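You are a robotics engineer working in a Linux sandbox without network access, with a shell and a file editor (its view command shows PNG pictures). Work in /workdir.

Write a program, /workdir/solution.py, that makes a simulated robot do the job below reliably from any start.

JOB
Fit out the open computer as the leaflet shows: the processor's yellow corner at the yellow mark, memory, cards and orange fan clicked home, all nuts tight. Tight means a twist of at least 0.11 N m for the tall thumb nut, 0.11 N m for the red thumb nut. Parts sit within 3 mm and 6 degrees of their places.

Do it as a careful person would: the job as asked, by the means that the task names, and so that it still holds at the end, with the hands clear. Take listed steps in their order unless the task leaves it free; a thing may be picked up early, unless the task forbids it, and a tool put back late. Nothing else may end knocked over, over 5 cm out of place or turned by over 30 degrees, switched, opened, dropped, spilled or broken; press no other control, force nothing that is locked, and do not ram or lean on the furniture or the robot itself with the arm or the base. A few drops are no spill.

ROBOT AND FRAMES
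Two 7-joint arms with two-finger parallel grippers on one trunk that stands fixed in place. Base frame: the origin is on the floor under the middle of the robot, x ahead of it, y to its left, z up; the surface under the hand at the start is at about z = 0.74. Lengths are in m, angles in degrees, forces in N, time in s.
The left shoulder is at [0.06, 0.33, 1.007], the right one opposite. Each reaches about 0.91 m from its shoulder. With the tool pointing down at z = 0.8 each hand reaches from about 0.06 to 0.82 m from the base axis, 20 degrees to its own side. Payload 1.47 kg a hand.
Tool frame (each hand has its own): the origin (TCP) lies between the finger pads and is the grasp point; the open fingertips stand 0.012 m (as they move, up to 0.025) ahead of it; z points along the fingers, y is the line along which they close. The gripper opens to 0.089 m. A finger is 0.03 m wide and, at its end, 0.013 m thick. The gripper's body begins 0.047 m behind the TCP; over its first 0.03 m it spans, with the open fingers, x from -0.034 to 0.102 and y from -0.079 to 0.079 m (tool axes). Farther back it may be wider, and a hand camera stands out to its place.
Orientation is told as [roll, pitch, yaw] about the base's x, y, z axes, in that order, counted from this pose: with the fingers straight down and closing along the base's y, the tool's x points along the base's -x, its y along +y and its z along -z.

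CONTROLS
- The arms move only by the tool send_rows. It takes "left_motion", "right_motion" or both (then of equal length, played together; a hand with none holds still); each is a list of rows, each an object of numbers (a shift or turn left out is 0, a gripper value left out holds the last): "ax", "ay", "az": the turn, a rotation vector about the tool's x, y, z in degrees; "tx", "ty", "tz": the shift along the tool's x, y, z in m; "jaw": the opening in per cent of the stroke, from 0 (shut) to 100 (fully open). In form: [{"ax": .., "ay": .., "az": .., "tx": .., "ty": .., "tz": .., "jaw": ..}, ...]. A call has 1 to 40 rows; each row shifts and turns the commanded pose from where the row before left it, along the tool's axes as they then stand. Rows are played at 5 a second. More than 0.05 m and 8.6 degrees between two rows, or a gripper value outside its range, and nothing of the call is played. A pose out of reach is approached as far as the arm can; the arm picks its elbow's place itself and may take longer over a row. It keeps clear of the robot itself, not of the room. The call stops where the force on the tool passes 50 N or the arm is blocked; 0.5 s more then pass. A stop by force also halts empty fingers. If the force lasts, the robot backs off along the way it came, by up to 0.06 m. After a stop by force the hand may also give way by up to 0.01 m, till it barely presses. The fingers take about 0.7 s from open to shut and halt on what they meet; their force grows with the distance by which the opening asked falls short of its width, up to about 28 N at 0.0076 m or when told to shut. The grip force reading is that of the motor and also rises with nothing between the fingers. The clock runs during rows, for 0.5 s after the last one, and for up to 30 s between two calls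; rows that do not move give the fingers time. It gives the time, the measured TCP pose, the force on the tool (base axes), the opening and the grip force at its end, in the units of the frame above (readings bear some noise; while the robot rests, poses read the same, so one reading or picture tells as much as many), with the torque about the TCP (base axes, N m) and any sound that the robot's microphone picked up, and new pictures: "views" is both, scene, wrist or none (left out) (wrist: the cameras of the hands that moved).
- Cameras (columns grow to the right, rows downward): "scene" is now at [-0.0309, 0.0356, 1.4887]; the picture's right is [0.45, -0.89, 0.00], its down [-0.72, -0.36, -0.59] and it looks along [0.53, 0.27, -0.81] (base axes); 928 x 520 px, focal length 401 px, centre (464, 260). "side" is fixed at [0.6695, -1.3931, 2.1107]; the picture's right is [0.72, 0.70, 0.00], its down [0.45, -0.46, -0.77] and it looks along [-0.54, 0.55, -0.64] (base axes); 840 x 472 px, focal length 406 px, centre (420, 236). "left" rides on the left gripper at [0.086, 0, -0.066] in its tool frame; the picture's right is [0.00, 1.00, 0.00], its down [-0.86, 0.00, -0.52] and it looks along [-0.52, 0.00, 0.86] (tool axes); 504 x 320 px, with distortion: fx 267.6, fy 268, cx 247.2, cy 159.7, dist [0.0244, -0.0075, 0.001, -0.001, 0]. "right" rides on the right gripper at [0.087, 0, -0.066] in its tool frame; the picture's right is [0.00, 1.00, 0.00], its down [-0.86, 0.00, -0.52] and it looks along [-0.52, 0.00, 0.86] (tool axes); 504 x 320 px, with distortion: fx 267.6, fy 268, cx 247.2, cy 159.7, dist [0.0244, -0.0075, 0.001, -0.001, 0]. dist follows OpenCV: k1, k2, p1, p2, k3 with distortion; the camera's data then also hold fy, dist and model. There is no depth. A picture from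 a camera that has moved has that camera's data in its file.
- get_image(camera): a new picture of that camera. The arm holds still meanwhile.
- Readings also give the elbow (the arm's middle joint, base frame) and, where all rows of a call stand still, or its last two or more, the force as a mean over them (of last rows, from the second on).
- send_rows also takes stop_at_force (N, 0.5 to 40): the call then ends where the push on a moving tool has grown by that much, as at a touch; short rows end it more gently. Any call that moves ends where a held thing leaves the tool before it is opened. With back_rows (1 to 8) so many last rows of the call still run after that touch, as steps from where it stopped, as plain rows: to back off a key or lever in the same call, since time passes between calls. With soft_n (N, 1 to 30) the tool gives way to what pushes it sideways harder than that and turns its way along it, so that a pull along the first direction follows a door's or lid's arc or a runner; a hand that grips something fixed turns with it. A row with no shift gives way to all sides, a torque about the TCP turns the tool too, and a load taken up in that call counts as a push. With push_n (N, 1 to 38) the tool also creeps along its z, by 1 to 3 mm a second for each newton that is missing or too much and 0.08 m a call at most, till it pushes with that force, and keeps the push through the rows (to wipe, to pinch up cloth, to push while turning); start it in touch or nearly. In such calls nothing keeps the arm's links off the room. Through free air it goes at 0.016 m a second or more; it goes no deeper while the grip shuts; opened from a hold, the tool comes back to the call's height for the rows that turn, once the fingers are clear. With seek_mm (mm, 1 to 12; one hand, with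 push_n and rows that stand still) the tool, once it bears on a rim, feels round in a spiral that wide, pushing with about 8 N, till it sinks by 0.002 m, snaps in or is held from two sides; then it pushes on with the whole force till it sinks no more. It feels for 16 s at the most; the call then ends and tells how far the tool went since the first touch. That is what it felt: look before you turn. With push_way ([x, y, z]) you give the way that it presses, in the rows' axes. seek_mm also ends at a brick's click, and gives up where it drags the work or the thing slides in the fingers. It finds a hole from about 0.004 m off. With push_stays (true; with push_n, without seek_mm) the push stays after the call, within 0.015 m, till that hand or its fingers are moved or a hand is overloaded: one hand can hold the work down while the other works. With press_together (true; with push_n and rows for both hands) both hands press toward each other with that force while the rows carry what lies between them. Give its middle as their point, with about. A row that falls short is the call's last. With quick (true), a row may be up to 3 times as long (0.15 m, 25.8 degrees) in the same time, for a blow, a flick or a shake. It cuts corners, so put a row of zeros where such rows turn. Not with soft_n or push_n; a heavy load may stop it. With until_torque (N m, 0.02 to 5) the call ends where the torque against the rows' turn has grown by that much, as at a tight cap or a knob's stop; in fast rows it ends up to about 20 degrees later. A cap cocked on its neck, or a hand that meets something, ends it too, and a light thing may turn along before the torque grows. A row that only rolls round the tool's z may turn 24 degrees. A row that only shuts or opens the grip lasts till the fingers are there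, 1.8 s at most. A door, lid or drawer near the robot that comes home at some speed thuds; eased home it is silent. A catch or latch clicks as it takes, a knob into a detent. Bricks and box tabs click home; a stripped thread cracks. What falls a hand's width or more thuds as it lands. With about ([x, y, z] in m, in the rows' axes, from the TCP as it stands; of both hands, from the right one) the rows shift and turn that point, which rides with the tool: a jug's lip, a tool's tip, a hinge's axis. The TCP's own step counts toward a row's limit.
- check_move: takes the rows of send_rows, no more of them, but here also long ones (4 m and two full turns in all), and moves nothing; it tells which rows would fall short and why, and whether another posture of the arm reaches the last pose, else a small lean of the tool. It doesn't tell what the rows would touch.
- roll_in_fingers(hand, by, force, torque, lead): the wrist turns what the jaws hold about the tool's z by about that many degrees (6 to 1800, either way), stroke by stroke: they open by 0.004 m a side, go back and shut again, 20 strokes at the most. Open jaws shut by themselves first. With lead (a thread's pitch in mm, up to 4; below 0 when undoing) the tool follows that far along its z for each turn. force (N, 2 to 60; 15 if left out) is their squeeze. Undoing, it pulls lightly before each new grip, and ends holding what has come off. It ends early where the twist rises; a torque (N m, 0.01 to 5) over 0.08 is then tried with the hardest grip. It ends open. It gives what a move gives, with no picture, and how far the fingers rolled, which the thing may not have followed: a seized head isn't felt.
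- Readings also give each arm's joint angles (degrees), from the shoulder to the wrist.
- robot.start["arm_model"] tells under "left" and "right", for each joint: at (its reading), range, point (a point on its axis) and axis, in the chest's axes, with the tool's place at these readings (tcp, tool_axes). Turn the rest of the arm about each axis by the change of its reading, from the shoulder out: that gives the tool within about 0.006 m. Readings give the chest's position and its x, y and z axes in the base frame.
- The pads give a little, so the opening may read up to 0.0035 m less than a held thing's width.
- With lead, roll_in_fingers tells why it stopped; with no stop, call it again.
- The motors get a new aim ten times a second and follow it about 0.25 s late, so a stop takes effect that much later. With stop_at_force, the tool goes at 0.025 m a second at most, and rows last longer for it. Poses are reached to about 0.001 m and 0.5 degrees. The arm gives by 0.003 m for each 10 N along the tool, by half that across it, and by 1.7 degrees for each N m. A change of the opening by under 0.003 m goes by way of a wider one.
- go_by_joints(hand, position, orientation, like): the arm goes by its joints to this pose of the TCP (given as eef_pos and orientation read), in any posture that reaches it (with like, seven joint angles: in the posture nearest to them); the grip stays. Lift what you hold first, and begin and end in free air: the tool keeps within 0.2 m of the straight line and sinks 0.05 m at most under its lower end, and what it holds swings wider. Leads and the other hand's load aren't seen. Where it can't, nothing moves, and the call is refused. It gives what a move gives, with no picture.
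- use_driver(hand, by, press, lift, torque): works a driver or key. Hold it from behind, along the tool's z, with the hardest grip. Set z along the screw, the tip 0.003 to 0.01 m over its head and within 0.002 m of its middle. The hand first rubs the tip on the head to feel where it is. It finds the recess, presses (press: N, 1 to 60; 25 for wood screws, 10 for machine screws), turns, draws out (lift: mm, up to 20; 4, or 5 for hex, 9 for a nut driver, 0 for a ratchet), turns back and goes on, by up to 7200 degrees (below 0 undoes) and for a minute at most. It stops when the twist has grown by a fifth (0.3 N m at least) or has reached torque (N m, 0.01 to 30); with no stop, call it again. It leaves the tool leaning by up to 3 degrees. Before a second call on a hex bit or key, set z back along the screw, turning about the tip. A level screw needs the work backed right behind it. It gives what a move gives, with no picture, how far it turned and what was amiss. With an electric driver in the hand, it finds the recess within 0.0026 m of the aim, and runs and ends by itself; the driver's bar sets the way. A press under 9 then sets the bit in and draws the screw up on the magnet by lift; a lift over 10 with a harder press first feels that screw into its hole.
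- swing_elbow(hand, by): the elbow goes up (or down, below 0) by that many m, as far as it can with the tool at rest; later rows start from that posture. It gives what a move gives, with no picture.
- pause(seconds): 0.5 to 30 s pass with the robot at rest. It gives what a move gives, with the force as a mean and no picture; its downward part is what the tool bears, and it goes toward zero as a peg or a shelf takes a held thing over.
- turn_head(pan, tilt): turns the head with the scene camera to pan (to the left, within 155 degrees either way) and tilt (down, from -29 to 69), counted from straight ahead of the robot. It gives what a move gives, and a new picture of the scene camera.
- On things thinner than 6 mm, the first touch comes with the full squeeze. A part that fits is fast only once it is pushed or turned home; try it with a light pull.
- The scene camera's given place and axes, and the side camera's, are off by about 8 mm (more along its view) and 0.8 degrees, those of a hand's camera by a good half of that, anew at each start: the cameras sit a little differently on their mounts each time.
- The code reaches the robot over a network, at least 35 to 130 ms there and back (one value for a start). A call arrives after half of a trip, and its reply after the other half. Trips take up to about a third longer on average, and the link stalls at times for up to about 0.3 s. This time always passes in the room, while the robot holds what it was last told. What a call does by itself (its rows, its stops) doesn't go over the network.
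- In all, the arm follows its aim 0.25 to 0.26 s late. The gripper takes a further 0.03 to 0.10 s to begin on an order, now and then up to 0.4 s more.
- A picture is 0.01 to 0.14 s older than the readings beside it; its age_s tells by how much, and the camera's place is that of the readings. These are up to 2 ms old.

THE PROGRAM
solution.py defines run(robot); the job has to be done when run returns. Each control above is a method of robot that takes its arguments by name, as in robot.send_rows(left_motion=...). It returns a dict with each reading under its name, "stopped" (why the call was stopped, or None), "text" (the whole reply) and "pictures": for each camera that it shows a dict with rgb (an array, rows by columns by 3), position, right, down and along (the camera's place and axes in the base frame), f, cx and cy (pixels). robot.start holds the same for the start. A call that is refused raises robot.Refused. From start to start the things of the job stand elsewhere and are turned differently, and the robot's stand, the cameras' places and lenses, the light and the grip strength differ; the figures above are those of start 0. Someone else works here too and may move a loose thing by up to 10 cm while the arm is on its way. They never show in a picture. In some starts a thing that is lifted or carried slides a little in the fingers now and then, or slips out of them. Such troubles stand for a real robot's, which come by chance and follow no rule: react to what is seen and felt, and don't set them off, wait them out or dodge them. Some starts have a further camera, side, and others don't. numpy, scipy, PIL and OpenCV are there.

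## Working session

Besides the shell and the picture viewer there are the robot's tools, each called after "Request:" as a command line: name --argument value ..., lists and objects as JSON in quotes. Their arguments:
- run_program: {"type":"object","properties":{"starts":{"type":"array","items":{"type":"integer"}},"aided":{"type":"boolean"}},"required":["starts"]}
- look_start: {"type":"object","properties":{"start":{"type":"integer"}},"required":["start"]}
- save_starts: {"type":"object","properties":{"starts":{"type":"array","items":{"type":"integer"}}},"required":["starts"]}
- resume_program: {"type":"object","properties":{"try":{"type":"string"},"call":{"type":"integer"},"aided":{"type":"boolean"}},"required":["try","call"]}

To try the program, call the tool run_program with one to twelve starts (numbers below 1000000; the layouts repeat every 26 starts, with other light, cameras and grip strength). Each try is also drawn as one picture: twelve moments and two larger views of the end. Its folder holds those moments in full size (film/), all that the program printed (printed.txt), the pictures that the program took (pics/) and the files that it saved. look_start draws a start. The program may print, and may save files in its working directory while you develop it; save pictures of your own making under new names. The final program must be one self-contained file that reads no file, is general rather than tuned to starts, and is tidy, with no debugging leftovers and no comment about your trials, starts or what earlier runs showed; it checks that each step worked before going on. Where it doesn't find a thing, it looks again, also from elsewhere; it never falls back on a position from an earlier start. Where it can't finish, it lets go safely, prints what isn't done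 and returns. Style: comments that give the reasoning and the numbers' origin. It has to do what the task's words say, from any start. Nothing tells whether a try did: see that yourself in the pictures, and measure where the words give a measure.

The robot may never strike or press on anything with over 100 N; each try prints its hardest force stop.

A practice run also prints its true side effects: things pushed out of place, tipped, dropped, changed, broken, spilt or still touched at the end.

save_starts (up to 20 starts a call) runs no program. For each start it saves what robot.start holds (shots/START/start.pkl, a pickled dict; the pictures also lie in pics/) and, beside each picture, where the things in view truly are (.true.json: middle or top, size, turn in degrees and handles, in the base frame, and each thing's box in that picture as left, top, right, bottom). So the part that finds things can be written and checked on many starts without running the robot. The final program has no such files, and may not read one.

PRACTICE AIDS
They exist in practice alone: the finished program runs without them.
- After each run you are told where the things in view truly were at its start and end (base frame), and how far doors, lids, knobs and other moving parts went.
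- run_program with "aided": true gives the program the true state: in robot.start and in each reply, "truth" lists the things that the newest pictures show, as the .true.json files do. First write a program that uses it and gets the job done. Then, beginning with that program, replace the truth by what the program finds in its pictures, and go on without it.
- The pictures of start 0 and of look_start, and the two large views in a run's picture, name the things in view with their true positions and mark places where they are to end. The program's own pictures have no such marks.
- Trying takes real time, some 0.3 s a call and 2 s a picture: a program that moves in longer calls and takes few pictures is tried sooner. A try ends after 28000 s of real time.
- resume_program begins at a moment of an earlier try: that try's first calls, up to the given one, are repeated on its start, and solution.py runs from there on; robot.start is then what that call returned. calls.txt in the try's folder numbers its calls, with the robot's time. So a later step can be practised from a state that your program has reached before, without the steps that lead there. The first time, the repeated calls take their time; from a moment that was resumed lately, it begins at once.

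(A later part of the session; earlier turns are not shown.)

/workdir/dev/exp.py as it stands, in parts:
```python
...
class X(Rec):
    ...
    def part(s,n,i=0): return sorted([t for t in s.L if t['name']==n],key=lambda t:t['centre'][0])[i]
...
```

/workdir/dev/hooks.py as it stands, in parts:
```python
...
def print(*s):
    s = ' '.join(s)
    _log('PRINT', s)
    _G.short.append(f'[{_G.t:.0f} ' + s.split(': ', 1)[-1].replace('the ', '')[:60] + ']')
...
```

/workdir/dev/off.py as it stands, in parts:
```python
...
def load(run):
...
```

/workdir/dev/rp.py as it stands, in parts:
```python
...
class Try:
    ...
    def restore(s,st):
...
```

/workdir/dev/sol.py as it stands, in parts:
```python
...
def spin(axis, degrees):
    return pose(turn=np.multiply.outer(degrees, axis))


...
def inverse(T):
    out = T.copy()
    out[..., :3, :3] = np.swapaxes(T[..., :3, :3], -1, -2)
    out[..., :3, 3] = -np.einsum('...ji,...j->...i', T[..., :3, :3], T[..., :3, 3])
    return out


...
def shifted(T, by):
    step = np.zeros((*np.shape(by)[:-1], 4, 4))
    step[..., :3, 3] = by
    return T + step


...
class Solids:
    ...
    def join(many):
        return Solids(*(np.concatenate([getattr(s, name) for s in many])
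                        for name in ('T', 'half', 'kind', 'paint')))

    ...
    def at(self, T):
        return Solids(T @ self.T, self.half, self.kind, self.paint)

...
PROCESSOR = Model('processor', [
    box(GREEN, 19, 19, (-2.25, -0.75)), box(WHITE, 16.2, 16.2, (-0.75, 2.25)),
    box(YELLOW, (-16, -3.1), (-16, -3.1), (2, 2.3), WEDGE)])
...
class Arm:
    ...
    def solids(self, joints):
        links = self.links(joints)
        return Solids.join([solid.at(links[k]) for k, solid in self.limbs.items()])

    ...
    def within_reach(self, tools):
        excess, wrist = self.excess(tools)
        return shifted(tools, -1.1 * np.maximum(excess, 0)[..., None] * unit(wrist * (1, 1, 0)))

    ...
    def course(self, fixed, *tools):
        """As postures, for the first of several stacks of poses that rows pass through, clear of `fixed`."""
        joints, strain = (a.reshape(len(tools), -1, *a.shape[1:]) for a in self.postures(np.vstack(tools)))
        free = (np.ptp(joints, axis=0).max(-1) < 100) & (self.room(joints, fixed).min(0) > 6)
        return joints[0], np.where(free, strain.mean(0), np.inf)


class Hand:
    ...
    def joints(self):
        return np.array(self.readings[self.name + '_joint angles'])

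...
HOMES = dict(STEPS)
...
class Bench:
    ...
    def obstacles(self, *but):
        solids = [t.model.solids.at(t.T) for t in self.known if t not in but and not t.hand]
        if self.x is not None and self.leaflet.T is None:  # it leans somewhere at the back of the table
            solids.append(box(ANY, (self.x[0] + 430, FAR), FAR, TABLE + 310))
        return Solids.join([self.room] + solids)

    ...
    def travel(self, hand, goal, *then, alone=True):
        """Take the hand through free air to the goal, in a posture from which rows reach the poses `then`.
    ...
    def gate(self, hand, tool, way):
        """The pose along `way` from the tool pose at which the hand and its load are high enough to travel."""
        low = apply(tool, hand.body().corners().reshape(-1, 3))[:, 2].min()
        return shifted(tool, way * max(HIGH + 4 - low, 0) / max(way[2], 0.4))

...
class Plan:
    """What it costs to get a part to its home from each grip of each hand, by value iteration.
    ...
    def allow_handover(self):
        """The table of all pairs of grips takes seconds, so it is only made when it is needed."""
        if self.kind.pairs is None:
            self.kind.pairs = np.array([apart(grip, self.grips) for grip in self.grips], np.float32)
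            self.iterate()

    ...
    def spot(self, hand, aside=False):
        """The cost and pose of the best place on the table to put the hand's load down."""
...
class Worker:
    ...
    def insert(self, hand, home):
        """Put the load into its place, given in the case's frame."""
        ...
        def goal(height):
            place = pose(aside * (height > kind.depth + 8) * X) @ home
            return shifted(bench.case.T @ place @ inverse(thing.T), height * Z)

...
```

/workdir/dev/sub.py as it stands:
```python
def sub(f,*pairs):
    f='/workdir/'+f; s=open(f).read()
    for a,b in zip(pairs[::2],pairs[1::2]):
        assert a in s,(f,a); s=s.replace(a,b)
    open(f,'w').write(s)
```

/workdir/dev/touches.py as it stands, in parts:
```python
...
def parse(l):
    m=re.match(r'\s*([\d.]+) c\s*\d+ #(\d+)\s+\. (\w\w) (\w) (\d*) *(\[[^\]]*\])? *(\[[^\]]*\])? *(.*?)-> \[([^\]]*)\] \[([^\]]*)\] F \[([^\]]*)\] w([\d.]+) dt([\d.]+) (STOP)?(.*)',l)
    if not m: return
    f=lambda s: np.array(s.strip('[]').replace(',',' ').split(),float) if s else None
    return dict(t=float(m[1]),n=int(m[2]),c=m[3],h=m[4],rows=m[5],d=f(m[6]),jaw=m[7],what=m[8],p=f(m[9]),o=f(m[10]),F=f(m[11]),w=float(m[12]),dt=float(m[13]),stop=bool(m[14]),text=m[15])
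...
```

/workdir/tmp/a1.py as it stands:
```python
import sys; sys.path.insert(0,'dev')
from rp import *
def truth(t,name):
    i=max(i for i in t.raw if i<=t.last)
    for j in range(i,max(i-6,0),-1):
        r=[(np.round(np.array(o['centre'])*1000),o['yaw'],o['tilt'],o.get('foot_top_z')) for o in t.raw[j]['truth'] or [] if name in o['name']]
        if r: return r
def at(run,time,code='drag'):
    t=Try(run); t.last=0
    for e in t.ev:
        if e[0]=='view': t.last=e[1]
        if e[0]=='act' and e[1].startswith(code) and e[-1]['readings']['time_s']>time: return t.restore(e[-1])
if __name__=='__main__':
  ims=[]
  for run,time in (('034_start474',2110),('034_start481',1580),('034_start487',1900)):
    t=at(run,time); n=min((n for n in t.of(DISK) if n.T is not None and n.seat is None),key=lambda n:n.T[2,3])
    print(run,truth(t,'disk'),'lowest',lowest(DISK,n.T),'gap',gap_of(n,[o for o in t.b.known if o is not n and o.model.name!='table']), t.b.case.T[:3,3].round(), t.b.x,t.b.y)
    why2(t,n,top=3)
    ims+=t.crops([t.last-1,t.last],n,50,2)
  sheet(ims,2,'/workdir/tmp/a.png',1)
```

```bash
cd /workdir; grep -c REFUSED runs/036_start515/log.txt; tail -22 runs/036_start515/log.txt | cut -c1-260; grep -h REFUSED runs/03[56]_*/log.txt | cut -c1-200 | head; diff /tmp/src_036 src -r | head -150
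```

```text
0
 260.7 c 174 #110    V45
 260.7 c 174 #110    PRINT processor: there is no free way for the arm
 260.7 c 174 #110    RECOVER
 260.7 c 175 #110    V45
 260.7 c 176 #110    PRINT processor: there is no free way for the arm
 260.7 c 176 #110    RECOVER
 260.7 c 176 #110    V45
 260.7 c 177 #110    PRINT processor: there is no free way for the arm
 260.7 c 177 #110    RECOVER
 260.7 c 177 #110    V45
 260.7 c 178 #110    PRINT processor: there is no free way for the arm
 260.7 c 178 #110    RECOVER
 260.7 c 178 #110    V45
 260.7 c 179 #110    PRINT processor: there is no free way for the arm
 260.7 c 179 #110    RECOVER
 260.7 c 179 #110  PRINT Stopped because the processor could not be put in. Not done: processor, heat sink, tall thumb nut, tall thumb nut, orange fan, memory stick, memory stick, network card, graphics card, case fan, case fan, disk drive, disk drive, disk dr
 260.7 c 179 #110  V45
 260.7 c 180 #110  RECOVER
 260.7 c 181 #110  V45
 260.7 c 181 #110  RECOVER
 260.7 c 182 #110  V45
 260.7 c 182 #110  RECOVER
1445.5 c 373 #516      REFUSED go_by_joints it found no way there; nothing moved [334.4 330.4 922. ] [ -0.   15.  -89.2] [ 66.  42.   0.  68.   8.  56. -29.]
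 132.3 c 169 #58     REFUSED go_by_joints it found no way there; nothing moved [245.7 154.7 928.6] [ -0. -15. -30.] [ 75.  14.   0. 106. -16.  65. -68.]
 134.0 c 169 #60     REFUSED go_by_joints it found no way there; nothing moved [245.7 154.7 928.6] [ -0. -15. -30.] [ 75.  14.   0. 106. -16.  65. -68.]
 135.0 c 169 #62     REFUSED go_by_joints it found no way there; nothing moved [245.7 154.7 928.6] [ -0. -15. -30.] [ 75.  14.   0. 106. -16.  65. -68.]
 135.0 c 169 #63     REFUSED go_by_joints it found no way there; nothing moved [245.7 154.7 928.6] [ -0. -15. -30.] [ 97.  15. -25. 106.  -9.  64. -73.]
 136.1 c 169 #65     REFUSED go_by_joints it found no way there; nothing moved [245.7 154.7 928.6] [ -0. -15. -30.] [ 97.  15. -25. 106.  -9.  64. -73.]
 137.1 c 169 #67     REFUSED go_by_joints it found no way there; nothing moved [245.7 154.7 928.6] [ -0. -15. -30.] [ 97.  15. -25. 106.  -9.  64. -73.]
 137.1 c 169 #68     REFUSED go_by_joints it found no way there; nothing moved [245.7 154.7 928.6] [ -0. -15. -30.] [ 52.  15.  25. 106. -23.  67. -63.]
 138.3 c 169 #70     REFUSED go_by_joints it found no way there; nothing moved [245.7 154.7 928.6] [ -0. -15. -30.] [ 52.  15.  25. 106. -23.  67. -63.]
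 185.6 c 160 #77       REFUSED go_by_joints it found no way there; nothing moved [678.7 -19.6 883.6] [  -0.6   -0.2 -177.4] [26. 53.  0. 52.  1. 75. 24.]
diff -r /tmp/src_036/60_bench.py src/60_bench.py
6a7
> HUB = tool_pose((430, 0, 1080), (0, 0, 0))  # high over the table, where the wrist can roll right round
119a121
>         hubs = hand.arm.postures(np.array([shifted(HUB, hand.arm.shoulder * Y / 2), PARKED[hand.name]]))[0][:, 0, :6]
121,122c123,126
<             for detour, shares in routes:
<                 stops = [hand.joints + share * (end - hand.joints) + detour for share in shares]
---
>             ways = [[hand.joints + share * (end - hand.joints) + detour for share in shares]
>                     for detour, shares in routes]
>             ways += [[np.append(hub, joints[6]) for joints in (hand.joints, end)] for hub in hubs]
>             for stops in ways:
134a139,140
>         elif above[2, 3] < HUB[2, 3] and clearance(hand.body(), above, fixed, (hand.aim - above)[:3, 3])[0] > 0:
>             hand.slide(above, touch=8)  # the next try begins with more room
diff -r /tmp/src_036/62_eyes.py src/62_eyes.py
238a239,240
>         if thing.model is PROCESSOR and first[2, 2] > 0:  # taken face down: its yellow corner would mislead the fit
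>             return
diff -r /tmp/src_036/80_work.py src/80_work.py
6c6
< MISHAPS = 12  # in one step, before the work is given up
---
> MISHAPS = 20  # in one step, before the work is given up
47a48,49
>         if thing.hand and thing.model is PROCESSOR:  # it is flush with the giver's tips, and the arms differ by 3 mm
>             deeper = 6.5
113a116,118
>         # A card's bracket passes the rear wall by only 2 mm; a second try keeps further off till it is below the rim.
>         aside = 3 * (thing.model in (NETWORK, GRAPHICS) and self.tries > 1)
> 
115c120,121
<             return shifted(bench.case.T @ home @ inverse(thing.T), height * Z)
---
>             place = pose(aside * (height > kind.depth + 8) * X) @ home
>             return shifted(bench.case.T @ place @ inverse(thing.T), height * Z)
131a138,139
>         if aside:
>             hand.slide(goal(kind.depth + 5), TOUCH, 1.5)
273,276c281,296
<         k = min(np.argsort(cost)[:35], key=lambda k: cost[k] + min(plan.pick(Thing(model, ends[k]), thing)[0], 80))
<         shares = np.linspace(0, 1, 12 + int(norm(ways[k]) / 11))[1:]
<         hand.follow(shifted(hand.aim, np.outer(shares, ways[k])), soft_n=10, **hand.pushing(6))
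<         thing.T = ends[k]
---
> 
>         def motion(k, turn, share=1):
>             return pose(thing.T[:3, 3] + share * ways[k]) @ spin(Z, share * turn) @ pose(-thing.T[:3, 3])
> 
>         def price(k, turn):
>             tool = shifted(motion(k, turn) @ hand.aim, 2 * Z)
>             if turn and (clearance(gripper(0), tool, fixed)[0] < 1 or abs(hand.joints[6]) + abs(turn) > 165):
>                 return np.inf
>             return cost[k] + abs(turn) / 30 + min(plan.pick(Thing(model, motion(k, turn) @ thing.T), thing)[0], 80)
> 
>         # The processor is small enough to turn with upright fingertips, so that it lies along a narrow strip.
>         turns = (0, -22, 22, -45, 45) if model is PROCESSOR and hand.aim[2, 2] < -0.99 else (0,)
>         best = min(itertools.product(np.argsort(cost)[:35], turns), key=lambda option: price(*option))
>         shares = np.linspace(0, 1, 12 + int(norm(ways[best[0]]) / 11))[1:]
>         hand.follow(np.array([motion(*best, share) for share in shares]) @ hand.aim, soft_n=10, **hand.pushing(6))
>         thing.T = motion(*best) @ thing.T
356c376
<         if not np.isfinite(cost) or len(thing.failed) > (2 if lowest(thing.model, thing.T) < TABLE + 3 else 4):
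---
>         if not np.isfinite(cost) or len(thing.failed) > (2 if lowest(thing.model, thing.T) < TABLE + 9 else 4):
```

```bash
cd /workdir; grep -n "#110 " runs/036_start515/log.txt | head -8 | cut -c1-240; grep -n -B8 "#110 " runs/036_start515/log.txt | head -12 | cut -c1-240; cat > tmp/c4.py <<'E'
import sys; sys.path.insert(0,'dev'); sys.path.insert(0,'tmp')
from a1 import *
def spy(t):
    for h in t.b.hands:
        def go(goal,j,halvings=3,h=h,f=h.go): print('   go',goal[:3,3].round(),j.round()); return f(goal,j)
        h.go=go
t=at('036_start515',260,'v'); b=t.b; h=b.right; spy(t)
print(h.joints, h.aim[:3,3], b.left.aim[:3,3], b.left.joints, h.load.T[:3,3], h.grip and h.grip['width'])
p=Plan(b,PROCESSOR,HOMES[PROCESSOR]); c,part=p.spot(h); goal=part@inverse(h.load.T)
f=b.passable
def pas(hand,a,bb,fixed):
    r=f(hand,a,bb,fixed); print('   pass',r,a.round(),bb.round()); return r
b.passable=pas
try: b.travel(h,b.gate(h,goal,Z),goal); print('515 ok')
except Mishap as m: print('515',m)
E
timeout 200 python3 tmp/c4.py | tail -40; grep -n "def put_down" -A45 dev/sol.py; grep -n "def passable" -A25 dev/sol.py
```

```text
165: 260.7 c 168 #110      . se r 13 [ 89.6  -0.  -89.6]  stop_at_force=16 -> [ 653.2 -166.3  893.7] [ -0.1  44.9 136.5] F [ 0.2  0.3 -1.1] w37.7 dt5.6  
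166: 260.7 c 168 #110    V45
167: 260.7 c 168 #110    PRINT processor: there is no free way for the arm
168: 260.7 c 168 #110    RECOVER
169: 260.7 c 169 #110    V45
170: 260.7 c 169 #110    PRINT processor: there is no free way for the arm
171: 260.7 c 169 #110    RECOVER
172: 260.7 c 170 #110    V45
157- 242.2 c 167 #104      view 43 right
158- 242.2 c 167 #104      locate processor  [43] met 81 68 69 76 of 218 moved [0.4 0.5 0. ] [3.3 0.1 0.6] at [ 654.9 -168.7  742.2] yaw 137 tilt 3
159- 248.3 c 167 #105      . se r 14 [  5.1   4.3 130.2]  stop_at_force=4 -> [ 628.5 -146.4  802.4] [ -3.1  42.5 134.3] F [0.4 0.8 0.8] w43.5 dt6.1  
160- 248.3 c 167 #106      view 44 right
161- 248.3 c 168 #106      locate processor  [43, 44] met 92 71 71 71 of 312 moved [ 0.3 -0.4  0. ] [-3.3 -0.1 -0.5] at [ 655.1 -169.1  742.3] yaw 136 tilt 0
162- 249.6 c 168 #107      . se r 1 [-2.4 -2.5 -0.2]  stop_at_force=4 -> [ 628.  -142.6  801.3] [  0.2  44.9 136.5] F [-0.2  0.   0.3] w43.5 dt1.3  
163- 254.2 c 168 #108      . se r 20 [ 0. -0. 49.]  stop_at_force=4 -> [ 653.4 -163.7  767. ] [  0.1  44.9 136.5] F [-0.4  1.   1. ] w43.5 dt4.6  
164- 255.1 c 168 #109      . se r 1 [0. 0. 0.] [0.0]  -> [ 652.6 -166.5  767.7] [ -0.1  44.9 136.4] F [-0.7 -0.4  3.8] w37.7 dt0.9  
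165: 260.7 c 168 #110      . se r 13 [ 89.6  -0.  -89.6]  stop_at_force=16 -> [ 653.2 -166.3  893.7] [ -0.1  44.9 136.5] F [ 0.2  0.3 -1.1] w37.7 dt5.6  
166: 260.7 c 168 #110    V45
167: 260.7 c 168 #110    PRINT processor: there is no free way for the arm
168: 260.7 c 168 #110    RECOVER
[ 31.7  25.3  -5.6 105.3 -57.5  48.8 110.1] [ 652.53 -166.63  892.34] [ 350.  550. 1120.] [ -38.   -21.1    0.8  112.8    0.2   88.2 -127.5] [-15.4    0.    20.58] 38.0
   pass False [ 32.  25.  -6. 105. -58.  49. 110.] [  22.   43.    0.   71.   16.  108. -159.]
   pass False [ 32.  25.  -6. 105. -58.  49. 110.] [ 27.  34.  -3.  88. -21.  78. -25.]
   pass True [ 32.  25.  -6. 105. -58.  49. 110.] [ 32.  25.  -6. 105. -58.  49. 110.]
   pass False [ 32.  25.  -6. 105. -58.  49. 110.] [ 27.  34.  -3.  88. -21.  78. -25.]
   pass False [ 32.  25.  -6. 105. -58.  49. 110.] [ 27.  28.  -3.  88. -21.  84. -25.]
   pass True [ 32.  25.  -6. 105. -58.  49. 110.] [ 32.  19.  -6. 105. -58.  55. 110.]
   pass False [ 32.  19.  -6. 105. -58.  55. 110.] [ 27.  28.  -3.  88. -21.  84. -25.]
   pass False [ 32.  25.  -6. 105. -58.  49. 110.] [ 27.  20.  -3.  88. -21.  92. -25.]
   pass False [ 32.  25.  -6. 105. -58.  49. 110.] [ 32.  11.  -6. 105. -58.  63. 110.]
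   pass False [ 32.  25.  -6. 105. -58.  49. 110.] [ 27.  14.  -3. 108. -21.  78. -25.]
   pass False [ 32.  25.  -6. 105. -58.  49. 110.] [ 32.   5.  -6. 125. -58.  49. 110.]
   pass False [ 32.  25.  -6. 105. -58.  49. 110.] [ 27.   8.  -3. 108. -21.  84. -25.]
   pass False [ 32.  25.  -6. 105. -58.  49. 110.] [ 32.  -1.  -6. 125. -58.  55. 110.]
   pass False [ 32.  25.  -6. 105. -58.  49. 110.] [ 27.  -0.  -3. 108. -21.  92. -25.]
   pass False [ 32.  25.  -6. 105. -58.  49. 110.] [ 32.  -9.  -6. 125. -58.  63. 110.]
   pass False [ 32.  25.  -6. 105. -58.  49. 110.] [ 27.  -6.  -3. 128. -21.  78. -25.]
   pass True [ 32.  25.  -6. 105. -58.  49. 110.] [ 32. -15.  -6. 145. -58.  49. 110.]
   pass True [ 32. -15.  -6. 145. -58.  49. 110.] [ 27.  -6.  -3. 128. -21.  78. -25.]
   pass True [ 27.  -6.  -3. 128. -21.  78. -25.] [  22.    3.    0.  111.   16.  108. -159.]
   pass True [  22.    3.    0.  111.   16.  108. -159.] [  22.   43.    0.   71.   16.  108. -159.]
   go [ 475. -251.  938.] [ 32. -15.  -6. 145. -58.  49. 110.]
   go [ 407. -263.  940.] [ 27.  -6.  -3. 128. -21.  78. -25.]
   go [ 318. -151. 1003.] [  22.    3.    0.  111.   16.  108. -159.]
   go [477. -87. 892.] [  22.   43.    0.   71.   16.  108. -159.]
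515 ok
2079:    def put_down(self, hand, part):
2080-        bench, thing = self.bench, hand.load
2081-        goal = part @ inverse(thing.T)
2082-        bench.travel(hand, bench.gate(hand, goal, Z), goal)
2083-        # A load may have slid down in the fingers by up to 10 mm, and then touches that much sooner.
2084-        if not hand.slide(shifted(goal, 20 * Z), TOUCH):
2085-            hand.slide(shifted(goal, -5 * Z), TOUCH, 1.5)
2086-        # If that happens in two places, it is the load that hangs lower than it seems.
2087-        if hand.tool[2, 3] > goal[2, 3] + 12 and not self.bumped:
2088-            bench.bumps.append(thing.model.solids.at(bench.place(thing)))
2089-            thing.sure, self.bumped = False, True
2090-            raise Mishap(f'the {thing.model.name} met something on its way down')
2091-        self.release(hand)
2092-        thing.T, thing.failed = at_rest(thing), []
2093-        bench.rise(hand)
2094-
2095-    def insert(self, hand, home):
2096-        """Put the load into its place, given in the case's frame."""
2097-        bench, thing = self.bench, hand.load
2098-        kind, views = KINDS[thing.model], []
2099-        self.tries += 1
2100-        if kind.round:  # a nut is turned back first, so that the wrist has room to start it
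2101-            joints, strain = hand.arm.postures((bench.case.T @ home @ inverse(thing.T))[None])
2102-            home = home @ spin(Z, hand.arm.roll_sign * joints[0, strain.argmin(), 6] + 120)
2103-
2104-        # A card's bracket passes the rear wall by only 2 mm; a second try keeps further off till it is below the rim.
2105-        aside = 3 * (thing.model in (NETWORK, GRAPHICS) and self.tries > 1)
2106-
2107-        def goal(height):
2108-            place = pose(aside * (height > kind.depth + 8) * X) @ home
2109-            return shifted(bench.case.T @ place @ inverse(thing.T), height * Z)
2110-
2111-        def left_to_go():
2112-            return (hand.tool - goal(0))[2, 3]
2113-
2114-        def seated():
2115-            return hand.heard('snap') if kind.clicks else left_to_go() < max(kind.fall + 4, 0.6 * kind.depth)
2116-
2117-        bench.travel(hand, bench.gate(hand, goal(kind.depth + 30), Z), goal(0))
2118-        for height in (20, 12):  # leaves room for a load that has slid down in the fingers
2119-            views.append(self.eyes.look(hand))
2120-            self.eyes.locate(bench.case, views)
2121-            above = goal((hand.meant - goal(0))[2, 3])
2122-            thing.sure = False  # if it does not go in now, it may have slid
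2123-            if (norm((above - hand.meant)[:3, 3]) > 2 and hand.slide(above, TOUCH)
2124-                    or hand.slide(goal(kind.depth + height), TOUCH)):
1398:    def passable(self, hand, start, end, fixed):
1399-        """Whether the arm gets from one posture to the other, clear of everything.
1400-
1401-        go_by_joints would take another way if this one strayed by 200 mm or sank by 50 mm.
1402-        """
1403-        share = np.linspace(0, 1, int(np.abs(end - start).max() / 4) + 3)[:, None]
1404-        joints = start + share * (end - start)
1405-        tools = hand.arm.tool(joints)
1406-        path = tools[:, :3, 3]
1407-        if (norm(path - path[0] - share * (path[-1] - path[0])).max() > 150
1408-                or path[:, 2].min() < path[[0, -1], 2].min() - 35
1409-                or np.any((end < hand.arm.limits[0]) | (end > hand.arm.limits[1]))):
1410-            return False
1411-        gaps = np.minimum(clearance(hand.body(), tools, fixed, enough=10), hand.arm.room(joints, fixed))
1412-        return gaps.min() > min(8, gaps[0] - 1, gaps[-1] - 1) and gaps[-1] > 0
1413-
1414-    def round_about(self, hand):
1415-        """All that a travelling hand has to keep clear of."""
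1416-        other = self.other(hand)
1417-        return Solids.join([CLUTTER, self.obstacles(), other.body().at(other.tool), other.arm.solids(other.joints)])
1418-
1419-    def travel(self, hand, goal, *then, alone=True):
1420-        """Take the hand through free air to the goal, in a posture from which rows reach the poses `then`.
1421-
1422-        If it works `alone`, the other hand is parked first.
1423-        """
```

```bash
cd /workdir; sed -n '/^class Work/,$p' dev/sol.py | sed -n '300,520p'; grep -n "def spot" -A40 dev/sol.py; grep -n "_act" dev/hooks.py | cut -c1-220
```

```text
                hand.follow(shifted(hand.aim, way[:8]), **hand.pushing(3))
            hand.send([{}] * 10, soft_n=2, **hand.pushing(kind.push))
            # A part that takes the whole push at the height of its seat without a click has clicked before.
            thing.fast = hand.heard('snap') or self.miss(thing, home)[0][2] < 1 and norm(toward) < 3
            hand.ease_off()
        else:
            hand.follow(shifted(hand.aim, way + 2 * spin(Z, np.arange(24) * 30)[:, :3, 0]), **hand.pushing(kind.push))
        bench.rise(hand)

    def carry_on(self, hand, plan):
        """Do the cheapest thing with the part in the hand."""
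        bench, thing = self.bench, hand.load
        if thing.model is not plan.model or thing is self.in_the_way:
            cost, part = Plan(bench, thing.model, HOMES[thing.model]).spot(hand, aside=True)
            self.in_the_way = None
        else:
            inserts = plan.insert_costs(grip_of(hand))[bench.hands.index(hand), :, 0] + FAILED * self.tries
            cost, part = plan.spot(hand) if inserts.min() > plan.regrip.min() else (np.inf, None)
            if min(inserts.min(), cost) > plan.hand_over + 4:
                plan.allow_handover()
                price, meeting, grip = plan.meeting(hand)
                if price < min(inserts.min(), cost):
                    plan.hand_over += 8  # so that it is not passed to and fro
                    plan.iterate()
                    goal = meeting @ inverse(thing.T)
                    bench.travel(hand, goal, goal @ pose(-APART * Z))
                    return self.take(bench.other(hand), thing, grip)
                cost, part = plan.spot(hand)
            if inserts.min() < cost:
                return self.insert(hand, plan.home @ plan.kind.turns[inserts.argmin()])
        if part is None:
            cost, part = plan.spot(hand, aside=True)
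        if part is None:
            raise Mishap(f'there is no place to put the {thing.model.name}')
        self.put_down(hand, part)
        plan.put_down += 3 * (thing.model is plan.model)  # nor put down and taken up for ever
        plan.iterate()

    def fetch(self, plan):
        """Take the part of the planned kind that is easiest to get, or else what lies in its way."""
        bench = self.bench
        things = [t for t in bench.things if t.model is plan.model and t.seat is None]
        found = [t for t in things if t.T is not None]
        dropped = [t for t in bench.things if t.model.loose and t.T is None and not t.sought]
        if dropped or not found:  # what was dropped may lie in the way of the others
            return self.eyes.inspect((dropped + things)[0])
        found = [t for t in found if bench.in_case(t)] or found  # one that fell into the case is in the way there
        picks = [(*plan.pick(t), t) for t in found]
        if min(pick[0] for pick in picks) > plan.hand_over + 4:
            plan.allow_handover()
            picks = [(*plan.pick(t), t) for t in found]
        cost, hand, grip, thing = min(picks, key=lambda pick: pick[0] + 20 * len(self.lying_on(pick[3])))
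        if not thing.sure:
            return self.eyes.inspect(thing)
        others = self.lying_on(thing)
        if not others and cost > plan.hand_over + 20:
            near = [t for t in bench.lying if t is not thing and norm((t.T - thing.T)[:3, 3]) < 220]
            others = [t for t in near if plan.pick(thing, t)[0] < cost - 12]
        for other in others:
            if (thing.model, other.model) == (NETWORK, GRAPHICS):  # the leaflet has both cards in one step
                self.fit_part(GRAPHICS, HOMES[GRAPHICS])
                return plan.refresh()
            if not other.sure:
                return self.eyes.inspect(other)
            price, helper, hold = Plan(bench, other.model, HOMES[other.model]).pick(other, aside=True)
            if np.isfinite(price):
                self.in_the_way = other
                return self.take(helper, other, hold)
        if not np.isfinite(cost) or len(thing.failed) > (2 if lowest(thing.model, thing.T) < TABLE + 9 else 4):
            thing.stuck += 1
            if thing.stuck > MISHAPS:
                raise Mishap(f'there is no way to grip the {thing.model.name}')
            return self.drag(thing, plan) if thing.stuck > 1 else self.eyes.inspect(thing)  # first a second look
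        self.take(hand, thing, grip)

    def lying_on(self, thing):
        """The loose things that it would carry along if it were lifted."""
        return [t for t in self.bench.lying if t is not thing and clearance(
            thing.model.solids, shifted(thing.T, 5 * Z), t.model.solids.at(t.T), 100 * Z)[0] < -2.5]

    def recover(self):
        """Get both hands up; a load that will not come along is left where it is."""
        for hand in sorted(self.bench.hands, key=lambda h: h.load is not None):
            try:
                self.bench.rise(hand)
            except Mishap:
                if hand.load:
                    hand.let_go()
                    hand.jaw(hand.width + 6)
                hand.slide(self.bench.gate(hand, hand.aim, Z), 25)

    def near_home(self, model, home):
        """The part of this model that is in that place, or nearly so."""
        for thing in self.bench.known:
            if thing.model is model and not thing.hand:
                shift, turn = self.miss(thing, home)
                if norm(shift) < 10 and turn < 15 + 10 * KINDS[model].clicks:
                    return thing

    def fit_part(self, model, home):
        """Look, plan, act and check until a part of this model is in that place; returns the part."""
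        bench, mishaps, pressed, self.in_the_way = self.bench, 0, 0, None
        plan = Plan(bench, model, home)
        for _ in range(5 * MISHAPS):
            holder = next((hand for hand in bench.hands if hand.load), None)
            try:
                if not bench.case.sure:
                    self.eyes.inspect(bench.case)
                    bench.carry_seated()
                    plan.refresh()
                    continue
                there = self.near_home(model, home)
                if holder and not holder.load.sure:
                    self.eyes.inspect_held(holder)
                elif holder:
                    self.carry_on(holder, plan)
                elif there and there.seat is not None:
                    return there
                elif there and not there.sure:
                    self.eyes.inspect_seated(there, home)
                elif there and self.is_home(there, home, pressed):
                    there.seat = inverse(bench.case.T) @ there.T
                    return there
                elif there and pressed < 2 and not plan.kind.round:
                    pressed += 1
                    self.press(there, home)
                elif there and plan.kind.round:
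                    self.unscrew(there, home)
                else:
                    pressed = 0
                    self.fetch(plan)
            except Mishap as mishap:
                print(f'{model.name}: {mishap}')
                self.recover()
                if (mishaps := mishaps + 1) == MISHAPS:
                    break
                if bench.case.T is not None:
                    plan.refresh()
        raise Mishap(f'the {model.name} could not be put in')

    def fasten(self, model, home, turns=12.5):
        """Start a nut and run it down: by a few turns, or until it is tight."""
        for attempt in range(8):
            nut = self.fit_part(model, home)
            try:
                if attempt % 3 == 2:
                    self.unscrew(nut, home)
                elif self.screw(nut, home, turns) or turns < 10:
                    return
                else:
                    raise Mishap('it is not tight in its place')
            except Mishap as mishap:
                print(f'{model.name}: {mishap}')
                nut.seat, nut.sure = None, False
                self.recover()
        raise Mishap(f'a {model.name} could not be tightened')

    def do(self, step, again=False):
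        """One nut alone would tilt what it holds, so the first of a pair stops short of tight.

        Tightening either may ease the other, so both are tried again once the second is down.
        """
        model, home = STEPS[step]
        if again and (there := self.near_home(model, home)):
            there.seat, there.fast, there.sure = None, False, False
        if not KINDS[model].round:
            self.fit_part(model, home)
        elif STEPS[step - 1][0] is not model:
            self.fasten(model, home, 5)
        else:
            for place in (home, STEPS[step - 1][1], home):
                self.fasten(model, place)

    def work_off(self, steps):
        """Do these steps and strike them from the list.

        A pop does not tell which part has come out of its catch, so all that have clicked are pressed again.
        """
        pops, done = 0, []
        while steps:
            self.do(steps[0], steps[0] in done)
            done.append(steps.pop(0))
            before, pops = pops, sum(hand.pops for hand in self.bench.hands)
            if pops > before:
                steps[:0] = [k for k, (model, _) in enumerate(STEPS) if KINDS[model].clicks and k not in steps]
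            if pops > MISHAPS:
                raise Mishap('parts keep coming out of their catches')

    def stand_clear(self):
        """Put down whatever is still in a hand, and take the hands away."""
        for hand in sorted(self.bench.hands, key=lambda h: h.load is None):
            for _ in range(3):
                try:
                    if hand.load:
                        plan = Plan(self.bench, hand.load.model, HOMES[hand.load.model])
                        self.in_the_way = hand.load
                        self.carry_on(hand, plan)
                    self.bench.park(hand)
                    break
                except Mishap:
                    self.recover()


def run(robot):
    worker, steps = Worker(robot), list(range(len(STEPS)))
    try:
        worker.eyes.survey()
        worker.work_off(steps)
        print('All parts are in their places and all nuts are tight.')
    except Mishap as mishap:
        print(f'Stopped because {mishap}. Not done:', ', '.join(STEPS[step][0].name for step in steps))
    worker.stand_clear()
1924:    def spot(self, hand, aside=False):
1925-        """The cost and pose of the best place on the table to put the hand's load down."""
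1926-        bench, grip = self.bench, grip_of(hand)
1927-        costs = self.rest_costs(grip)[:, 0] + (0 if aside else self.regrip[:, 0])
1928-        best = np.inf, None
1929-        fixed = Solids.join([bench.obstacles(), *bench.bumps])
1930-        grid = floor_grid(bench.x + (50, -50), bench.y + (50, -50), 25).reshape(-1, 3) * (1, 1, 0)
1931-        ends = np.array([hand.tool, hand.tool if aside else bench.case.T @ self.home])
1932-        for r in np.argsort(costs)[:3]:
1933-            if costs[r] >= best[0] - 2:
1934-                break
1935-            parts = (pose(grid)[:, None] @ spin(Z, range(0, 360, 30)) @ self.kind.rests[r]).reshape(-1, 4, 4)
1936-            parts = parts[hand.arm.excess(parts @ grip['T'])[0] < -5]
1937-            room, edge = bench.room_at(self.model, parts, fixed, 100 * Z)
1938-            cost = (np.interp(room, (7, 15, 50), (99, 1.5, 0)) + np.interp(edge, (10, 20, 70), (99, 1.5, 0))
1939-                    + self.put_down + norm((parts[:, None] - ends)[..., :2, 3]).sum(1) / 300)
1940-            # What it costs to go on from there is bounded by reach alone, and the most promising are worked out.
1941-            onward = np.zeros(self.onward.shape) if aside else self.onward
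1942-            some = np.argsort(self.rests[r] + onward.min(0))[:40]
1943-            tools = parts[:, None] @ self.grips['T'][some]
1944-            bound = cost + np.min([np.where(h.arm.excess(tools)[0] < -5, (self.rests[r] + o)[some], 50).min(1)
1945-                                   for h, o in zip(bench.hands, onward)], 0) + self.rest_costs(grip)[r, 0]
1946-            for few in np.array_split(np.argsort(bound)[:1500], 25):
1947-                if not len(few) or bound[few[0]] > min(best[0] - 1, 90):
1948-                    break
1949-                total = cost[few] + ease_down(parts[few], grip, fixed, [hand])[0]
1950-                few, total = few[total < best[0]], total[total < best[0]]
1951-                picks = ease(parts[few, None], self.grips[some], fixed, bench.hands)
1952-                total += (picks + onward[:, None, some]).min((0, 2))
1953-                if len(few) and total.min() < min(best[0], 90):
1954-                    best = total.min(), parts[few[total.argmin()]]
1955-        return best
1956-
1957-    def meeting(self, giver):
1958-        """The cost of handing the load over, the pose of the part for it, and the taker's grip.
1959-
1960-        The tools point at each other across the robot's y axis, over the table and not high above it.
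1961-        """
1962-        bench, held, taker = self.bench, grip_of(giver)[0], self.bench.other(giver)
1963-        onward = (self.onward + self.doubts(giver.load))[bench.hands.index(taker)]
1964-        costs = self.hand_over + apart(held, self.grips) + onward
88:_wrap(Eyes, 'inspect_held', lambda h: _act('held?'))
90:def _act(s): _G.short.append(s); _log(s.upper()); _rec('act', s, _state())
91:_wrap(Worker, 'take', lambda h, t, g: (_act(('>' if t.hand else t.model.name[:4] + ':') + h.name[0].upper() + _tilt(_G.bench.place(t) @ g['T'])), _log('grip', g['T'][:3, 1:].T.ravel(), g['width'])))
92:_wrap(Worker, 'put_down', lambda h, p: _act('v' + _tilt(p @ inverse(h.load.T))))
93:_wrap(Worker, 'insert', lambda h, p: _act('i' + _tilt(_G.bench.case.T @ p @ inverse(h.load.T))))
94:_wrap(Worker, 'press', lambda *a: _act('press'))
95:_wrap(Worker, 'drag', lambda *a: _act('drag'))
96:_wrap(Worker, 'screw', lambda *a: _act('s'), lambda out, *a: _log('screwed', out))
97:_wrap(Worker, 'unscrew', lambda *a: _act('unscrew'))
```

```bash
cd /workdir; cat > tmp/c4.py <<'E'
import sys; sys.path.insert(0,'dev'); sys.path.insert(0,'tmp')
from a1 import *
def spy(t):
    for h in t.b.hands:
        def go(goal,j,halvings=3,h=h,f=h.go): print('   go',goal[:3,3].round(),j.round()); return f(goal,j)
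        h.go=go
for allow,aside in ((1,0),(0,1)):
    t=at('036_start515',260,'v'); b=t.b; h=b.right; spy(t)
    p=Plan(b,PROCESSOR,HOMES[PROCESSOR])
    if allow: p.allow_handover()
    c,part=p.spot(h,aside); goal=part@inverse(h.load.T)
    G=b.gate(h,goal,Z)
    print('spot',c,part[:3,3].round(),'course',[a[0].round(1) for a in h.arm.course(b.obstacles(), h.arm.within_reach(G)[None], goal[None])])
    try: b.travel(h,G,goal); print('515 ok')
    except Mishap as m: print('515',m)
E
timeout 200 python3 tmp/c4.py | tail -40; sed -n 1,60p dev/rp.py | grep -n "restore" -A25 | cut -c1-200
```

```text
spot 15.178721165578565 [473. -87. 742.] course [array([[  21.8,   42.7,    0. ,   71.5,   16. ,  108. , -159.1],
       [   5.7,   45. ,   25. ,   72. ,    3.7,  106.1, -149.9],
       [  37.5,   45.3,  -25. ,   70.4,   28.1,  112.3, -167.8]]), array([0. , 0.2, inf])]
   go [ 475. -251.  938.] [ 32. -15.  -6. 145. -58.  49. 110.]
   go [ 407. -263.  940.] [ 27.  -6.  -3. 128. -21.  78. -25.]
   go [ 318. -151. 1003.] [  22.    3.    0.  111.   16.  108. -159.]
   go [477. -87. 892.] [  22.   43.    0.   71.   16.  108. -159.]
515 ok
spot 14.04857622058792 [473. -87. 742.] course [array([[  21.8,   42.7,    0. ,   71.5,   16. ,  108. , -159.1],
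       [   5.7,   45. ,   25. ,   72. ,    3.7,  106.1, -149.9],
       [  37.5,   45.3,  -25. ,   70.4,   28.1,  112.3, -167.8]]), array([0. , 0.2, inf])]
   go [ 475. -251.  938.] [ 32. -15.  -6. 145. -58.  49. 110.]
   go [ 407. -263.  940.] [ 27.  -6.  -3. 128. -21.  78. -25.]
   go [ 318. -151. 1003.] [  22.    3.    0.  111.   16.  108. -159.]
   go [477. -87. 892.] [  22.   43.    0.   71.   16.  108. -159.]
515 ok
18:    def restore(s,st):
19-        b=s.b; b.things=[]
20-        for n,T,h,seat,sure,last in st['things']:
21-            m=MODELS[n] if n!='table' else Model('table',[box(CLOTH,st['x'],st['y'],(TABLE-25,TABLE))],1,loose=False)
22-            t=Thing(m,T); t.seat,t.sure,t.last=seat,sure,last; t.hand=h and s.H[h]; b.things.append(t)
23-        b.case,b.rack,b.leaflet=(next(t for t in b.things if t.model is m) for m in (CASE,RACK,LEAFLET))
24-        b.x=None; b.things.pop(0); b.set_table(np.array([st['x'],st['y']]))
25-        b.left.readings.update(st['readings'])
26-        for n,h in s.H.items():
27-            h.mount[:]=st['mounts'][n]; h.gain[:]=st['gains'][n]; h.aim,h.grip,h.nominal=st['hands'][n]; h.mount[:]=MOUNT@inverse(h.nominal)@h.mount; h.load=next((t for t in b.things if t.hand is h
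28-            s.r.cmd[n]=h.aim; s.r.q[n]=h.joints; s.r.w[n]=h.width
29-        s.cache={}
30-        for t,ids in zip(b.things,st.get('tviews',[])): t.views=s.views(ids)
31-        return s
32-    def view(s,i):
33-        if i not in s.cache:
34-            d=s.raw[i]; v=View.__new__(View); v.hand=s.H[d['hand']]; v.tools={s.H[k]:T.copy() for k,T in d['tools'].items()}; v.grippers=Solids(*d['grippers']); v.tools[v.hand]=v.tools[v.hand]@v.ha
35-            v.mount,v.gain,v.focal,v.centre=v.hand.mount,v.hand.gain,d['focal'],d['centre']; v.rgb=cv2.imdecode(d['png'],1); v.size=np.array(v.rgb.shape[1::-1]); v.truth=d['truth']; v.shift=np.zero
36-        return s.cache[i]
37-    def views(s,ids): return [s.view(i) for i in ids]
38-    def of(s,m): return [t for t in s.b.things if t.model is m]
39-    def show(s,ids,thing=None,pad=20,scale=3,cols=3,edges=True,out='/workdir/tmp/a.png'):
40-        sheet(s.crops(ids,thing,pad,scale,edges),cols,out,1,ids)
41-    def crops(s,ids,thing=None,pad=20,scale=3,edges=True):
42-        return [overlay(v,s.b.known,scale=scale,crop=thing and crop_of(v,thing,pad),edges=edges) for v in s.views(ids)]
43-def why(t,thing,home=None):
```

```bash
cd /workdir; grep -n "bumps" dev/sol.py; grep -n "detours = " runs/036_start515/solution.py; cat > tmp/c4.py <<'E'
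import sys; sys.path.insert(0,'dev'); sys.path.insert(0,'tmp')
from a1 import *
import time as tm
t=at('036_start515',260,'v'); b=t.b; h=b.right
p=Plan(b,PROCESSOR,HOMES[PROCESSOR]); p.allow_handover()
c,part=p.spot(h)
out=[]
for d in ((0,0),(25,0),(50,0),(0,-25),(0,-50),(50,-50),(100,-50),(100,0),(-25,-50),(-50,-100),(0,-100),(75,-100)):
  for turn in (0,-30,30):
    t=at('036_start515',260,'v') if False else t
    st=t.restore([e for e in t.ev if e[0]=='act' and e[1].startswith('v') and e[-1]['readings']['time_s']>260][0][-1]); b=t.b; h=b.right
    P=shifted(part@spin(Z,turn),np.array([*d,0])); goal=P@inverse(h.load.T); G=b.gate(h,goal,Z)
    if not np.isfinite(h.arm.course(b.obstacles(), h.arm.within_reach(G)[None], goal[None])[1]).any(): out.append('-'); continue
    n=[]
    def go(goal,j,halvings=3): n.append(j)
    h.go=go
    try: b.travel(h,G,goal); out.append(str(len(n)))
    except Mishap as m: out.append('X')
  out.append(' ')
print(''.join(out))
E
time timeout 250 python3 tmp/c4.py | tail -40
```

```text
1342:        self.bumps = []  # solids where a part that was being put down met something unseen
1929:        fixed = Solids.join([bench.obstacles(), *bench.bumps])
2088:            bench.bumps.append(thing.model.solids.at(bench.place(thing)))
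1429:        detours = [lift * LIFT + tuck * TUCK for tuck in (0, 20, 40) for lift in (0, 6, 14)]
4-- 4-- 4-- --- --- --- --- --- --- --- --- --X 
real	0m8.240s
user	0m8.116s
sys	0m0.316s
```

```bash
cd /workdir; cat > tmp/c4.py <<'E'
import sys; sys.path.insert(0,'dev'); sys.path.insert(0,'tmp')
from a1 import *
import sol
t=at('036_start515',260,'v'); b=t.b; h=b.right
p=Plan(b,PROCESSOR,HOMES[PROCESSOR]); p.allow_handover()
c,part=p.spot(h)
def spy(t):
    for h in t.b.hands:
        def go(goal,j,halvings=3,h=h,f=h.go): print('   go',goal[:3,3].round(),j.round()); return f(goal,j)
        h.go=go
spy(t)
for zero,d,turn in ((1,(0,0),0),(0,(75,-100),30)):
    st=t.restore([e for e in t.ev if e[0]=='act' and e[1].startswith('v') and e[-1]['readings']['time_s']>260][0][-1]); b=t.b; h=b.right
    old=sol.TUCK
    if zero: sol.TUCK=old*0
    P=shifted(part@spin(Z,turn),np.array([*d,0])); goal=P@inverse(h.load.T); G=b.gate(h,goal,Z)
    for k in range(5):
        try: b.travel(h,G,goal); print('ok after',k); break
        except Mishap as m: print(m,h.aim[:3,3].round(),h.joints.round())
    sol.TUCK=old
E
time timeout 250 python3 tmp/c4.py | tail -40
```

```text
there is no free way for the arm [ 624. -174.  958.] [ 28.  15.   0. 110. -56.  55. 106.]
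   go [ 615. -198. 1016.] [ 28.   9.   0. 110. -56.  61. 106.]
   go [ 545. -195.  948.] [ 25.  23.   0.  91. -20.  87. -27.]
   go [462. -93. 953.] [  22.   37.    0.   71.   16.  114. -159.]
   go [477. -87. 892.] [  22.   43.    0.   71.   16.  108. -159.]
ok after 1
there is no free way for the arm [ 624. -174.  958.] [ 28.  15.   0. 110. -56.  55. 106.]
there is no free way for the arm [ 595. -182. 1020.] [ 30.   5.   0. 112. -52.  60. 100.]
there is no free way for the arm [ 566. -190. 1080.] [ 32.  -3.   0. 112. -49.  66.  95.]
there is no free way for the arm [ 566. -190. 1080.] [ 32.  -3.   0. 112. -49.  66.  95.]
there is no free way for the arm [ 566. -190. 1080.] [ 32.  -3.   0. 112. -49.  66.  95.]
real	0m7.360s
user	0m7.226s
sys	0m0.332s
```

```bash
cd /workdir; (timeout 200 python3 dev/fake.py 6 2>&1 | tail -8 | cut -c1-300)
```

```text
6 cpu 76 t 1607 go 60  proc:L41v30 proc:Li heat:Li tall:Li tall:L15v15 tall:Li oran:Li memo:Li memo:L15i15 netw:Li grap:Li case:Li case:Li disk:Li disk:Li disk:Li clam:Li red:Ri red:L15v15 red:Li powe:Li
```

```bash
cd /workdir; python3 - <<'E'
import sys; sys.path.insert(0,'dev')
from sub import sub
sub('src/80_work.py', """        goal = part @ inverse(thing.T)
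        bench.travel(hand, bench.gate(hand, goal, Z), goal)
        # A load may""", """        goal = part @ inverse(thing.T)
        bench.bumps.append(thing.model.solids.at(part))  # it stays marked if the arm does not get there
        bench.travel(hand, bench.gate(hand, goal, Z), goal)
        bench.bumps.pop()
        # A load may""")
sub('src/60_bench.py', "# solids where a part that was being put down met something unseen", "# solids at the places where putting a part down has gone wrong")
E
dev/build.sh; grep -n bumps dev/sol.py; for d in runs/036_*; do echo $d $(stat -c '%w' $d/log.txt | cut -c12-19) $(stat -c '%y' $d/log.txt | cut -c12-19) $(stat -c '%y' $d/film.png | cut -c12-19) $(tail -1 $d/calls.txt); done; python3 -m pyflakes dev/sol.py 2>&1 | head; awk 'length>120' dev/sol.py | wc -l; sed -n 1,40p dev/sol.py
```

```text
1342:        self.bumps = []  # solids at the places where putting a part down has gone wrong
1929:        fixed = Solids.join([bench.obstacles(), *bench.bumps])
2082:        bench.bumps.append(thing.model.solids.at(part))  # it stays marked if the arm does not get there
2084:        bench.bumps.pop()
2090:            bench.bumps.append(thing.model.solids.at(bench.place(thing)))
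runs/036_start512 03:18:27 04:28:11 00:00:00 948 2775.6 s go_by_joints
runs/036_start513 03:18:23 04:14:16 00:00:00 754 2115.5 s go_by_joints
runs/036_start514 03:18:25 04:12:59 00:00:00 696 1998.3 s go_by_joints
runs/036_start515 03:18:53 03:38:14 00:00:00 110 260.7 s send_rows
runs/036_start516 03:19:29 04:21:58 00:00:00 548 1878.5 s go_by_joints
runs/036_start517 03:18:52 04:18:26 00:00:00 742 2174.9 s go_by_joints
runs/036_start518 03:18:55 04:21:13 00:00:00 866 2414.4 s go_by_joints
runs/036_start519 03:19:31 04:19:00 00:00:00 821 2210.9 s go_by_joints
runs/036_start520 03:18:26 04:15:15 00:00:00 730 2038.7 s go_by_joints
runs/036_start521 03:19:31 04:27:01 00:00:00 952 2834.6 s go_by_joints
runs/036_start522 03:18:55 04:23:15 00:00:00 994 2569.8 s go_by_joints
runs/036_start523 03:19:28 03:49:01 00:00:00 332 764.2 s go_by_joints
python3.13: No module named pyflakes
0
"""Fit out the open computer as its leaflet shows.

Every thing on the table has a model made of a few coloured solids.  The hand
cameras are calibrated on the case, the models are fitted to their pictures, and
the same models keep the grippers clear of everything.  Each part is then taken
home in a loop of look, plan, act and check, so a part that was moved, has slid
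or has fallen is simply found and planned for again.

Lengths are in mm and poses are 4 x 4 matrices; only class Hand speaks to the
robot, in its metres.
"""
import itertools

import cv2
import numpy as np
from scipy.spatial import ConvexHull
from scipy.spatial.transform import Rotation

cv2.setNumThreads(1)
TABLE = 740.0  # height of the table top, from the task
X, Y, Z = np.eye(3)
RANDOM = np.random.default_rng(0)


# ------------------------------------------------------------------ geometry

def pose(position=(0, 0, 0), turn=(0, 0, 0)):
    """Pose(s) from position(s) and rotation vector(s) in degrees."""
    position, turn = np.broadcast_arrays(np.asarray(position, float), np.asarray(turn, float))
    T = np.zeros(position.shape[:-1] + (4, 4))
    rotation = Rotation.from_rotvec(turn.reshape(-1, 3).copy(), degrees=True)
    T[..., :3, :3] = rotation.as_matrix().reshape(turn.shape[:-1] + (3, 3))
    T[..., :3, 3] = position
    T[..., 3, 3] = 1
    return T


def spin(axis, degrees):
    return pose(turn=np.multiply.outer(degrees, axis))
```

```bash
cd /workdir; (timeout 200 python3 dev/fake.py 6 2>&1 | tail -3 | cut -c1-300) & grep -n -i -E "(#|\"\"\").*\b(trial|trials|starts?|runs?|earlier|practice|debug|todo|seen in|observed|layout)\b" dev/sol.py | cut -c1-190; grep -n -E "open\(|pickle|truth|import |np\.load|imread|imwrite|time\." dev/sol.py | cut -c1-140; grep -n "print(" dev/sol.py | cut -c1-150; python3 - <<'E'
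import ast,builtins
src=open('/workdir/dev/sol.py').read(); t=ast.parse(src)
defined=set(dir(builtins))
for n in ast.walk(t):
    if isinstance(n,(ast.FunctionDef,ast.ClassDef)): defined.add(n.name)
    elif isinstance(n,ast.Name) and isinstance(n.ctx,ast.Store): defined.add(n.id)
    elif isinstance(n,ast.arg): defined.add(n.arg)
    elif isinstance(n,ast.alias): defined.add(n.asname or n.name)
    elif isinstance(n,ast.ExceptHandler) and n.name: defined.add(n.name)
used={n.id for n in ast.walk(t) if isinstance(n,ast.Name) and isinstance(n.ctx,ast.Load)}
attrs={n.attr for n in ast.walk(t) if isinstance(n,ast.Attribute)}
print('undefined',used-defined)
top=[n.name for n in ast.walk(t) if isinstance(n,(ast.FunctionDef,ast.ClassDef))]+[x.id for n in t.body if isinstance(n,ast.Assign) for y in n.targets for x in ast.walk(y) if isinstance(x,ast.Name)]
print('unused',[n for n in top if n not in used and n not in attrs and not n.startswith('__')])
E
wait
```

```text
81:    """The step by which nudged() takes `start` to T."""
918:    """The first of the poses, leaving out those that all but repeat an earlier one."""
2102:        if kind.round:  # a nut is turned back first, so that the wrist has room to start it
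2193:        """Run a started nut down by so many turns, or until it is tight; returns whether it is tight and home."""
2439:        """Start a nut and run it down: by a few turns, or until it is tight."""
12:import itertools
14:import cv2
15:import numpy as np
16:from scipy.spatial import ConvexHull
17:from scipy.spatial.transform import Rotation
2430:                print(f'{model.name}: {mishap}')
2450:                print(f'{model.name}: {mishap}')
2506:        print('All parts are in their places and all nuts are tight.')
2508:        print(f'Stopped because {mishap}. Not done:', ', '.join(STEPS[step][0].name for step in steps))
undefined set()
unused ['run']
6 cpu 72 t 1607 go 60  proc:L41v30 proc:Li heat:Li tall:Li tall:L15v15 tall:Li oran:Li memo:Li memo:L15i15 netw:Li grap:Li case:Li case:Li disk:Li disk:Li disk:Li clam:Li red:Ri red:L15v15 red:Li powe:Li
```

```bash
cd /workdir; cp dev/sol.py solution.py; rm -rf /tmp/src_037; cp -r src /tmp/src_037; cp solution.py /tmp/solution_037.py; python3 -c "import ast;ast.parse(open('solution.py').read())"; grep -c "hooks" solution.py; wc -l solution.py; df -h . | tail -1
```

```text
0
2509 solution.py
/dev/vda        252G   11G   71G  14% /
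```

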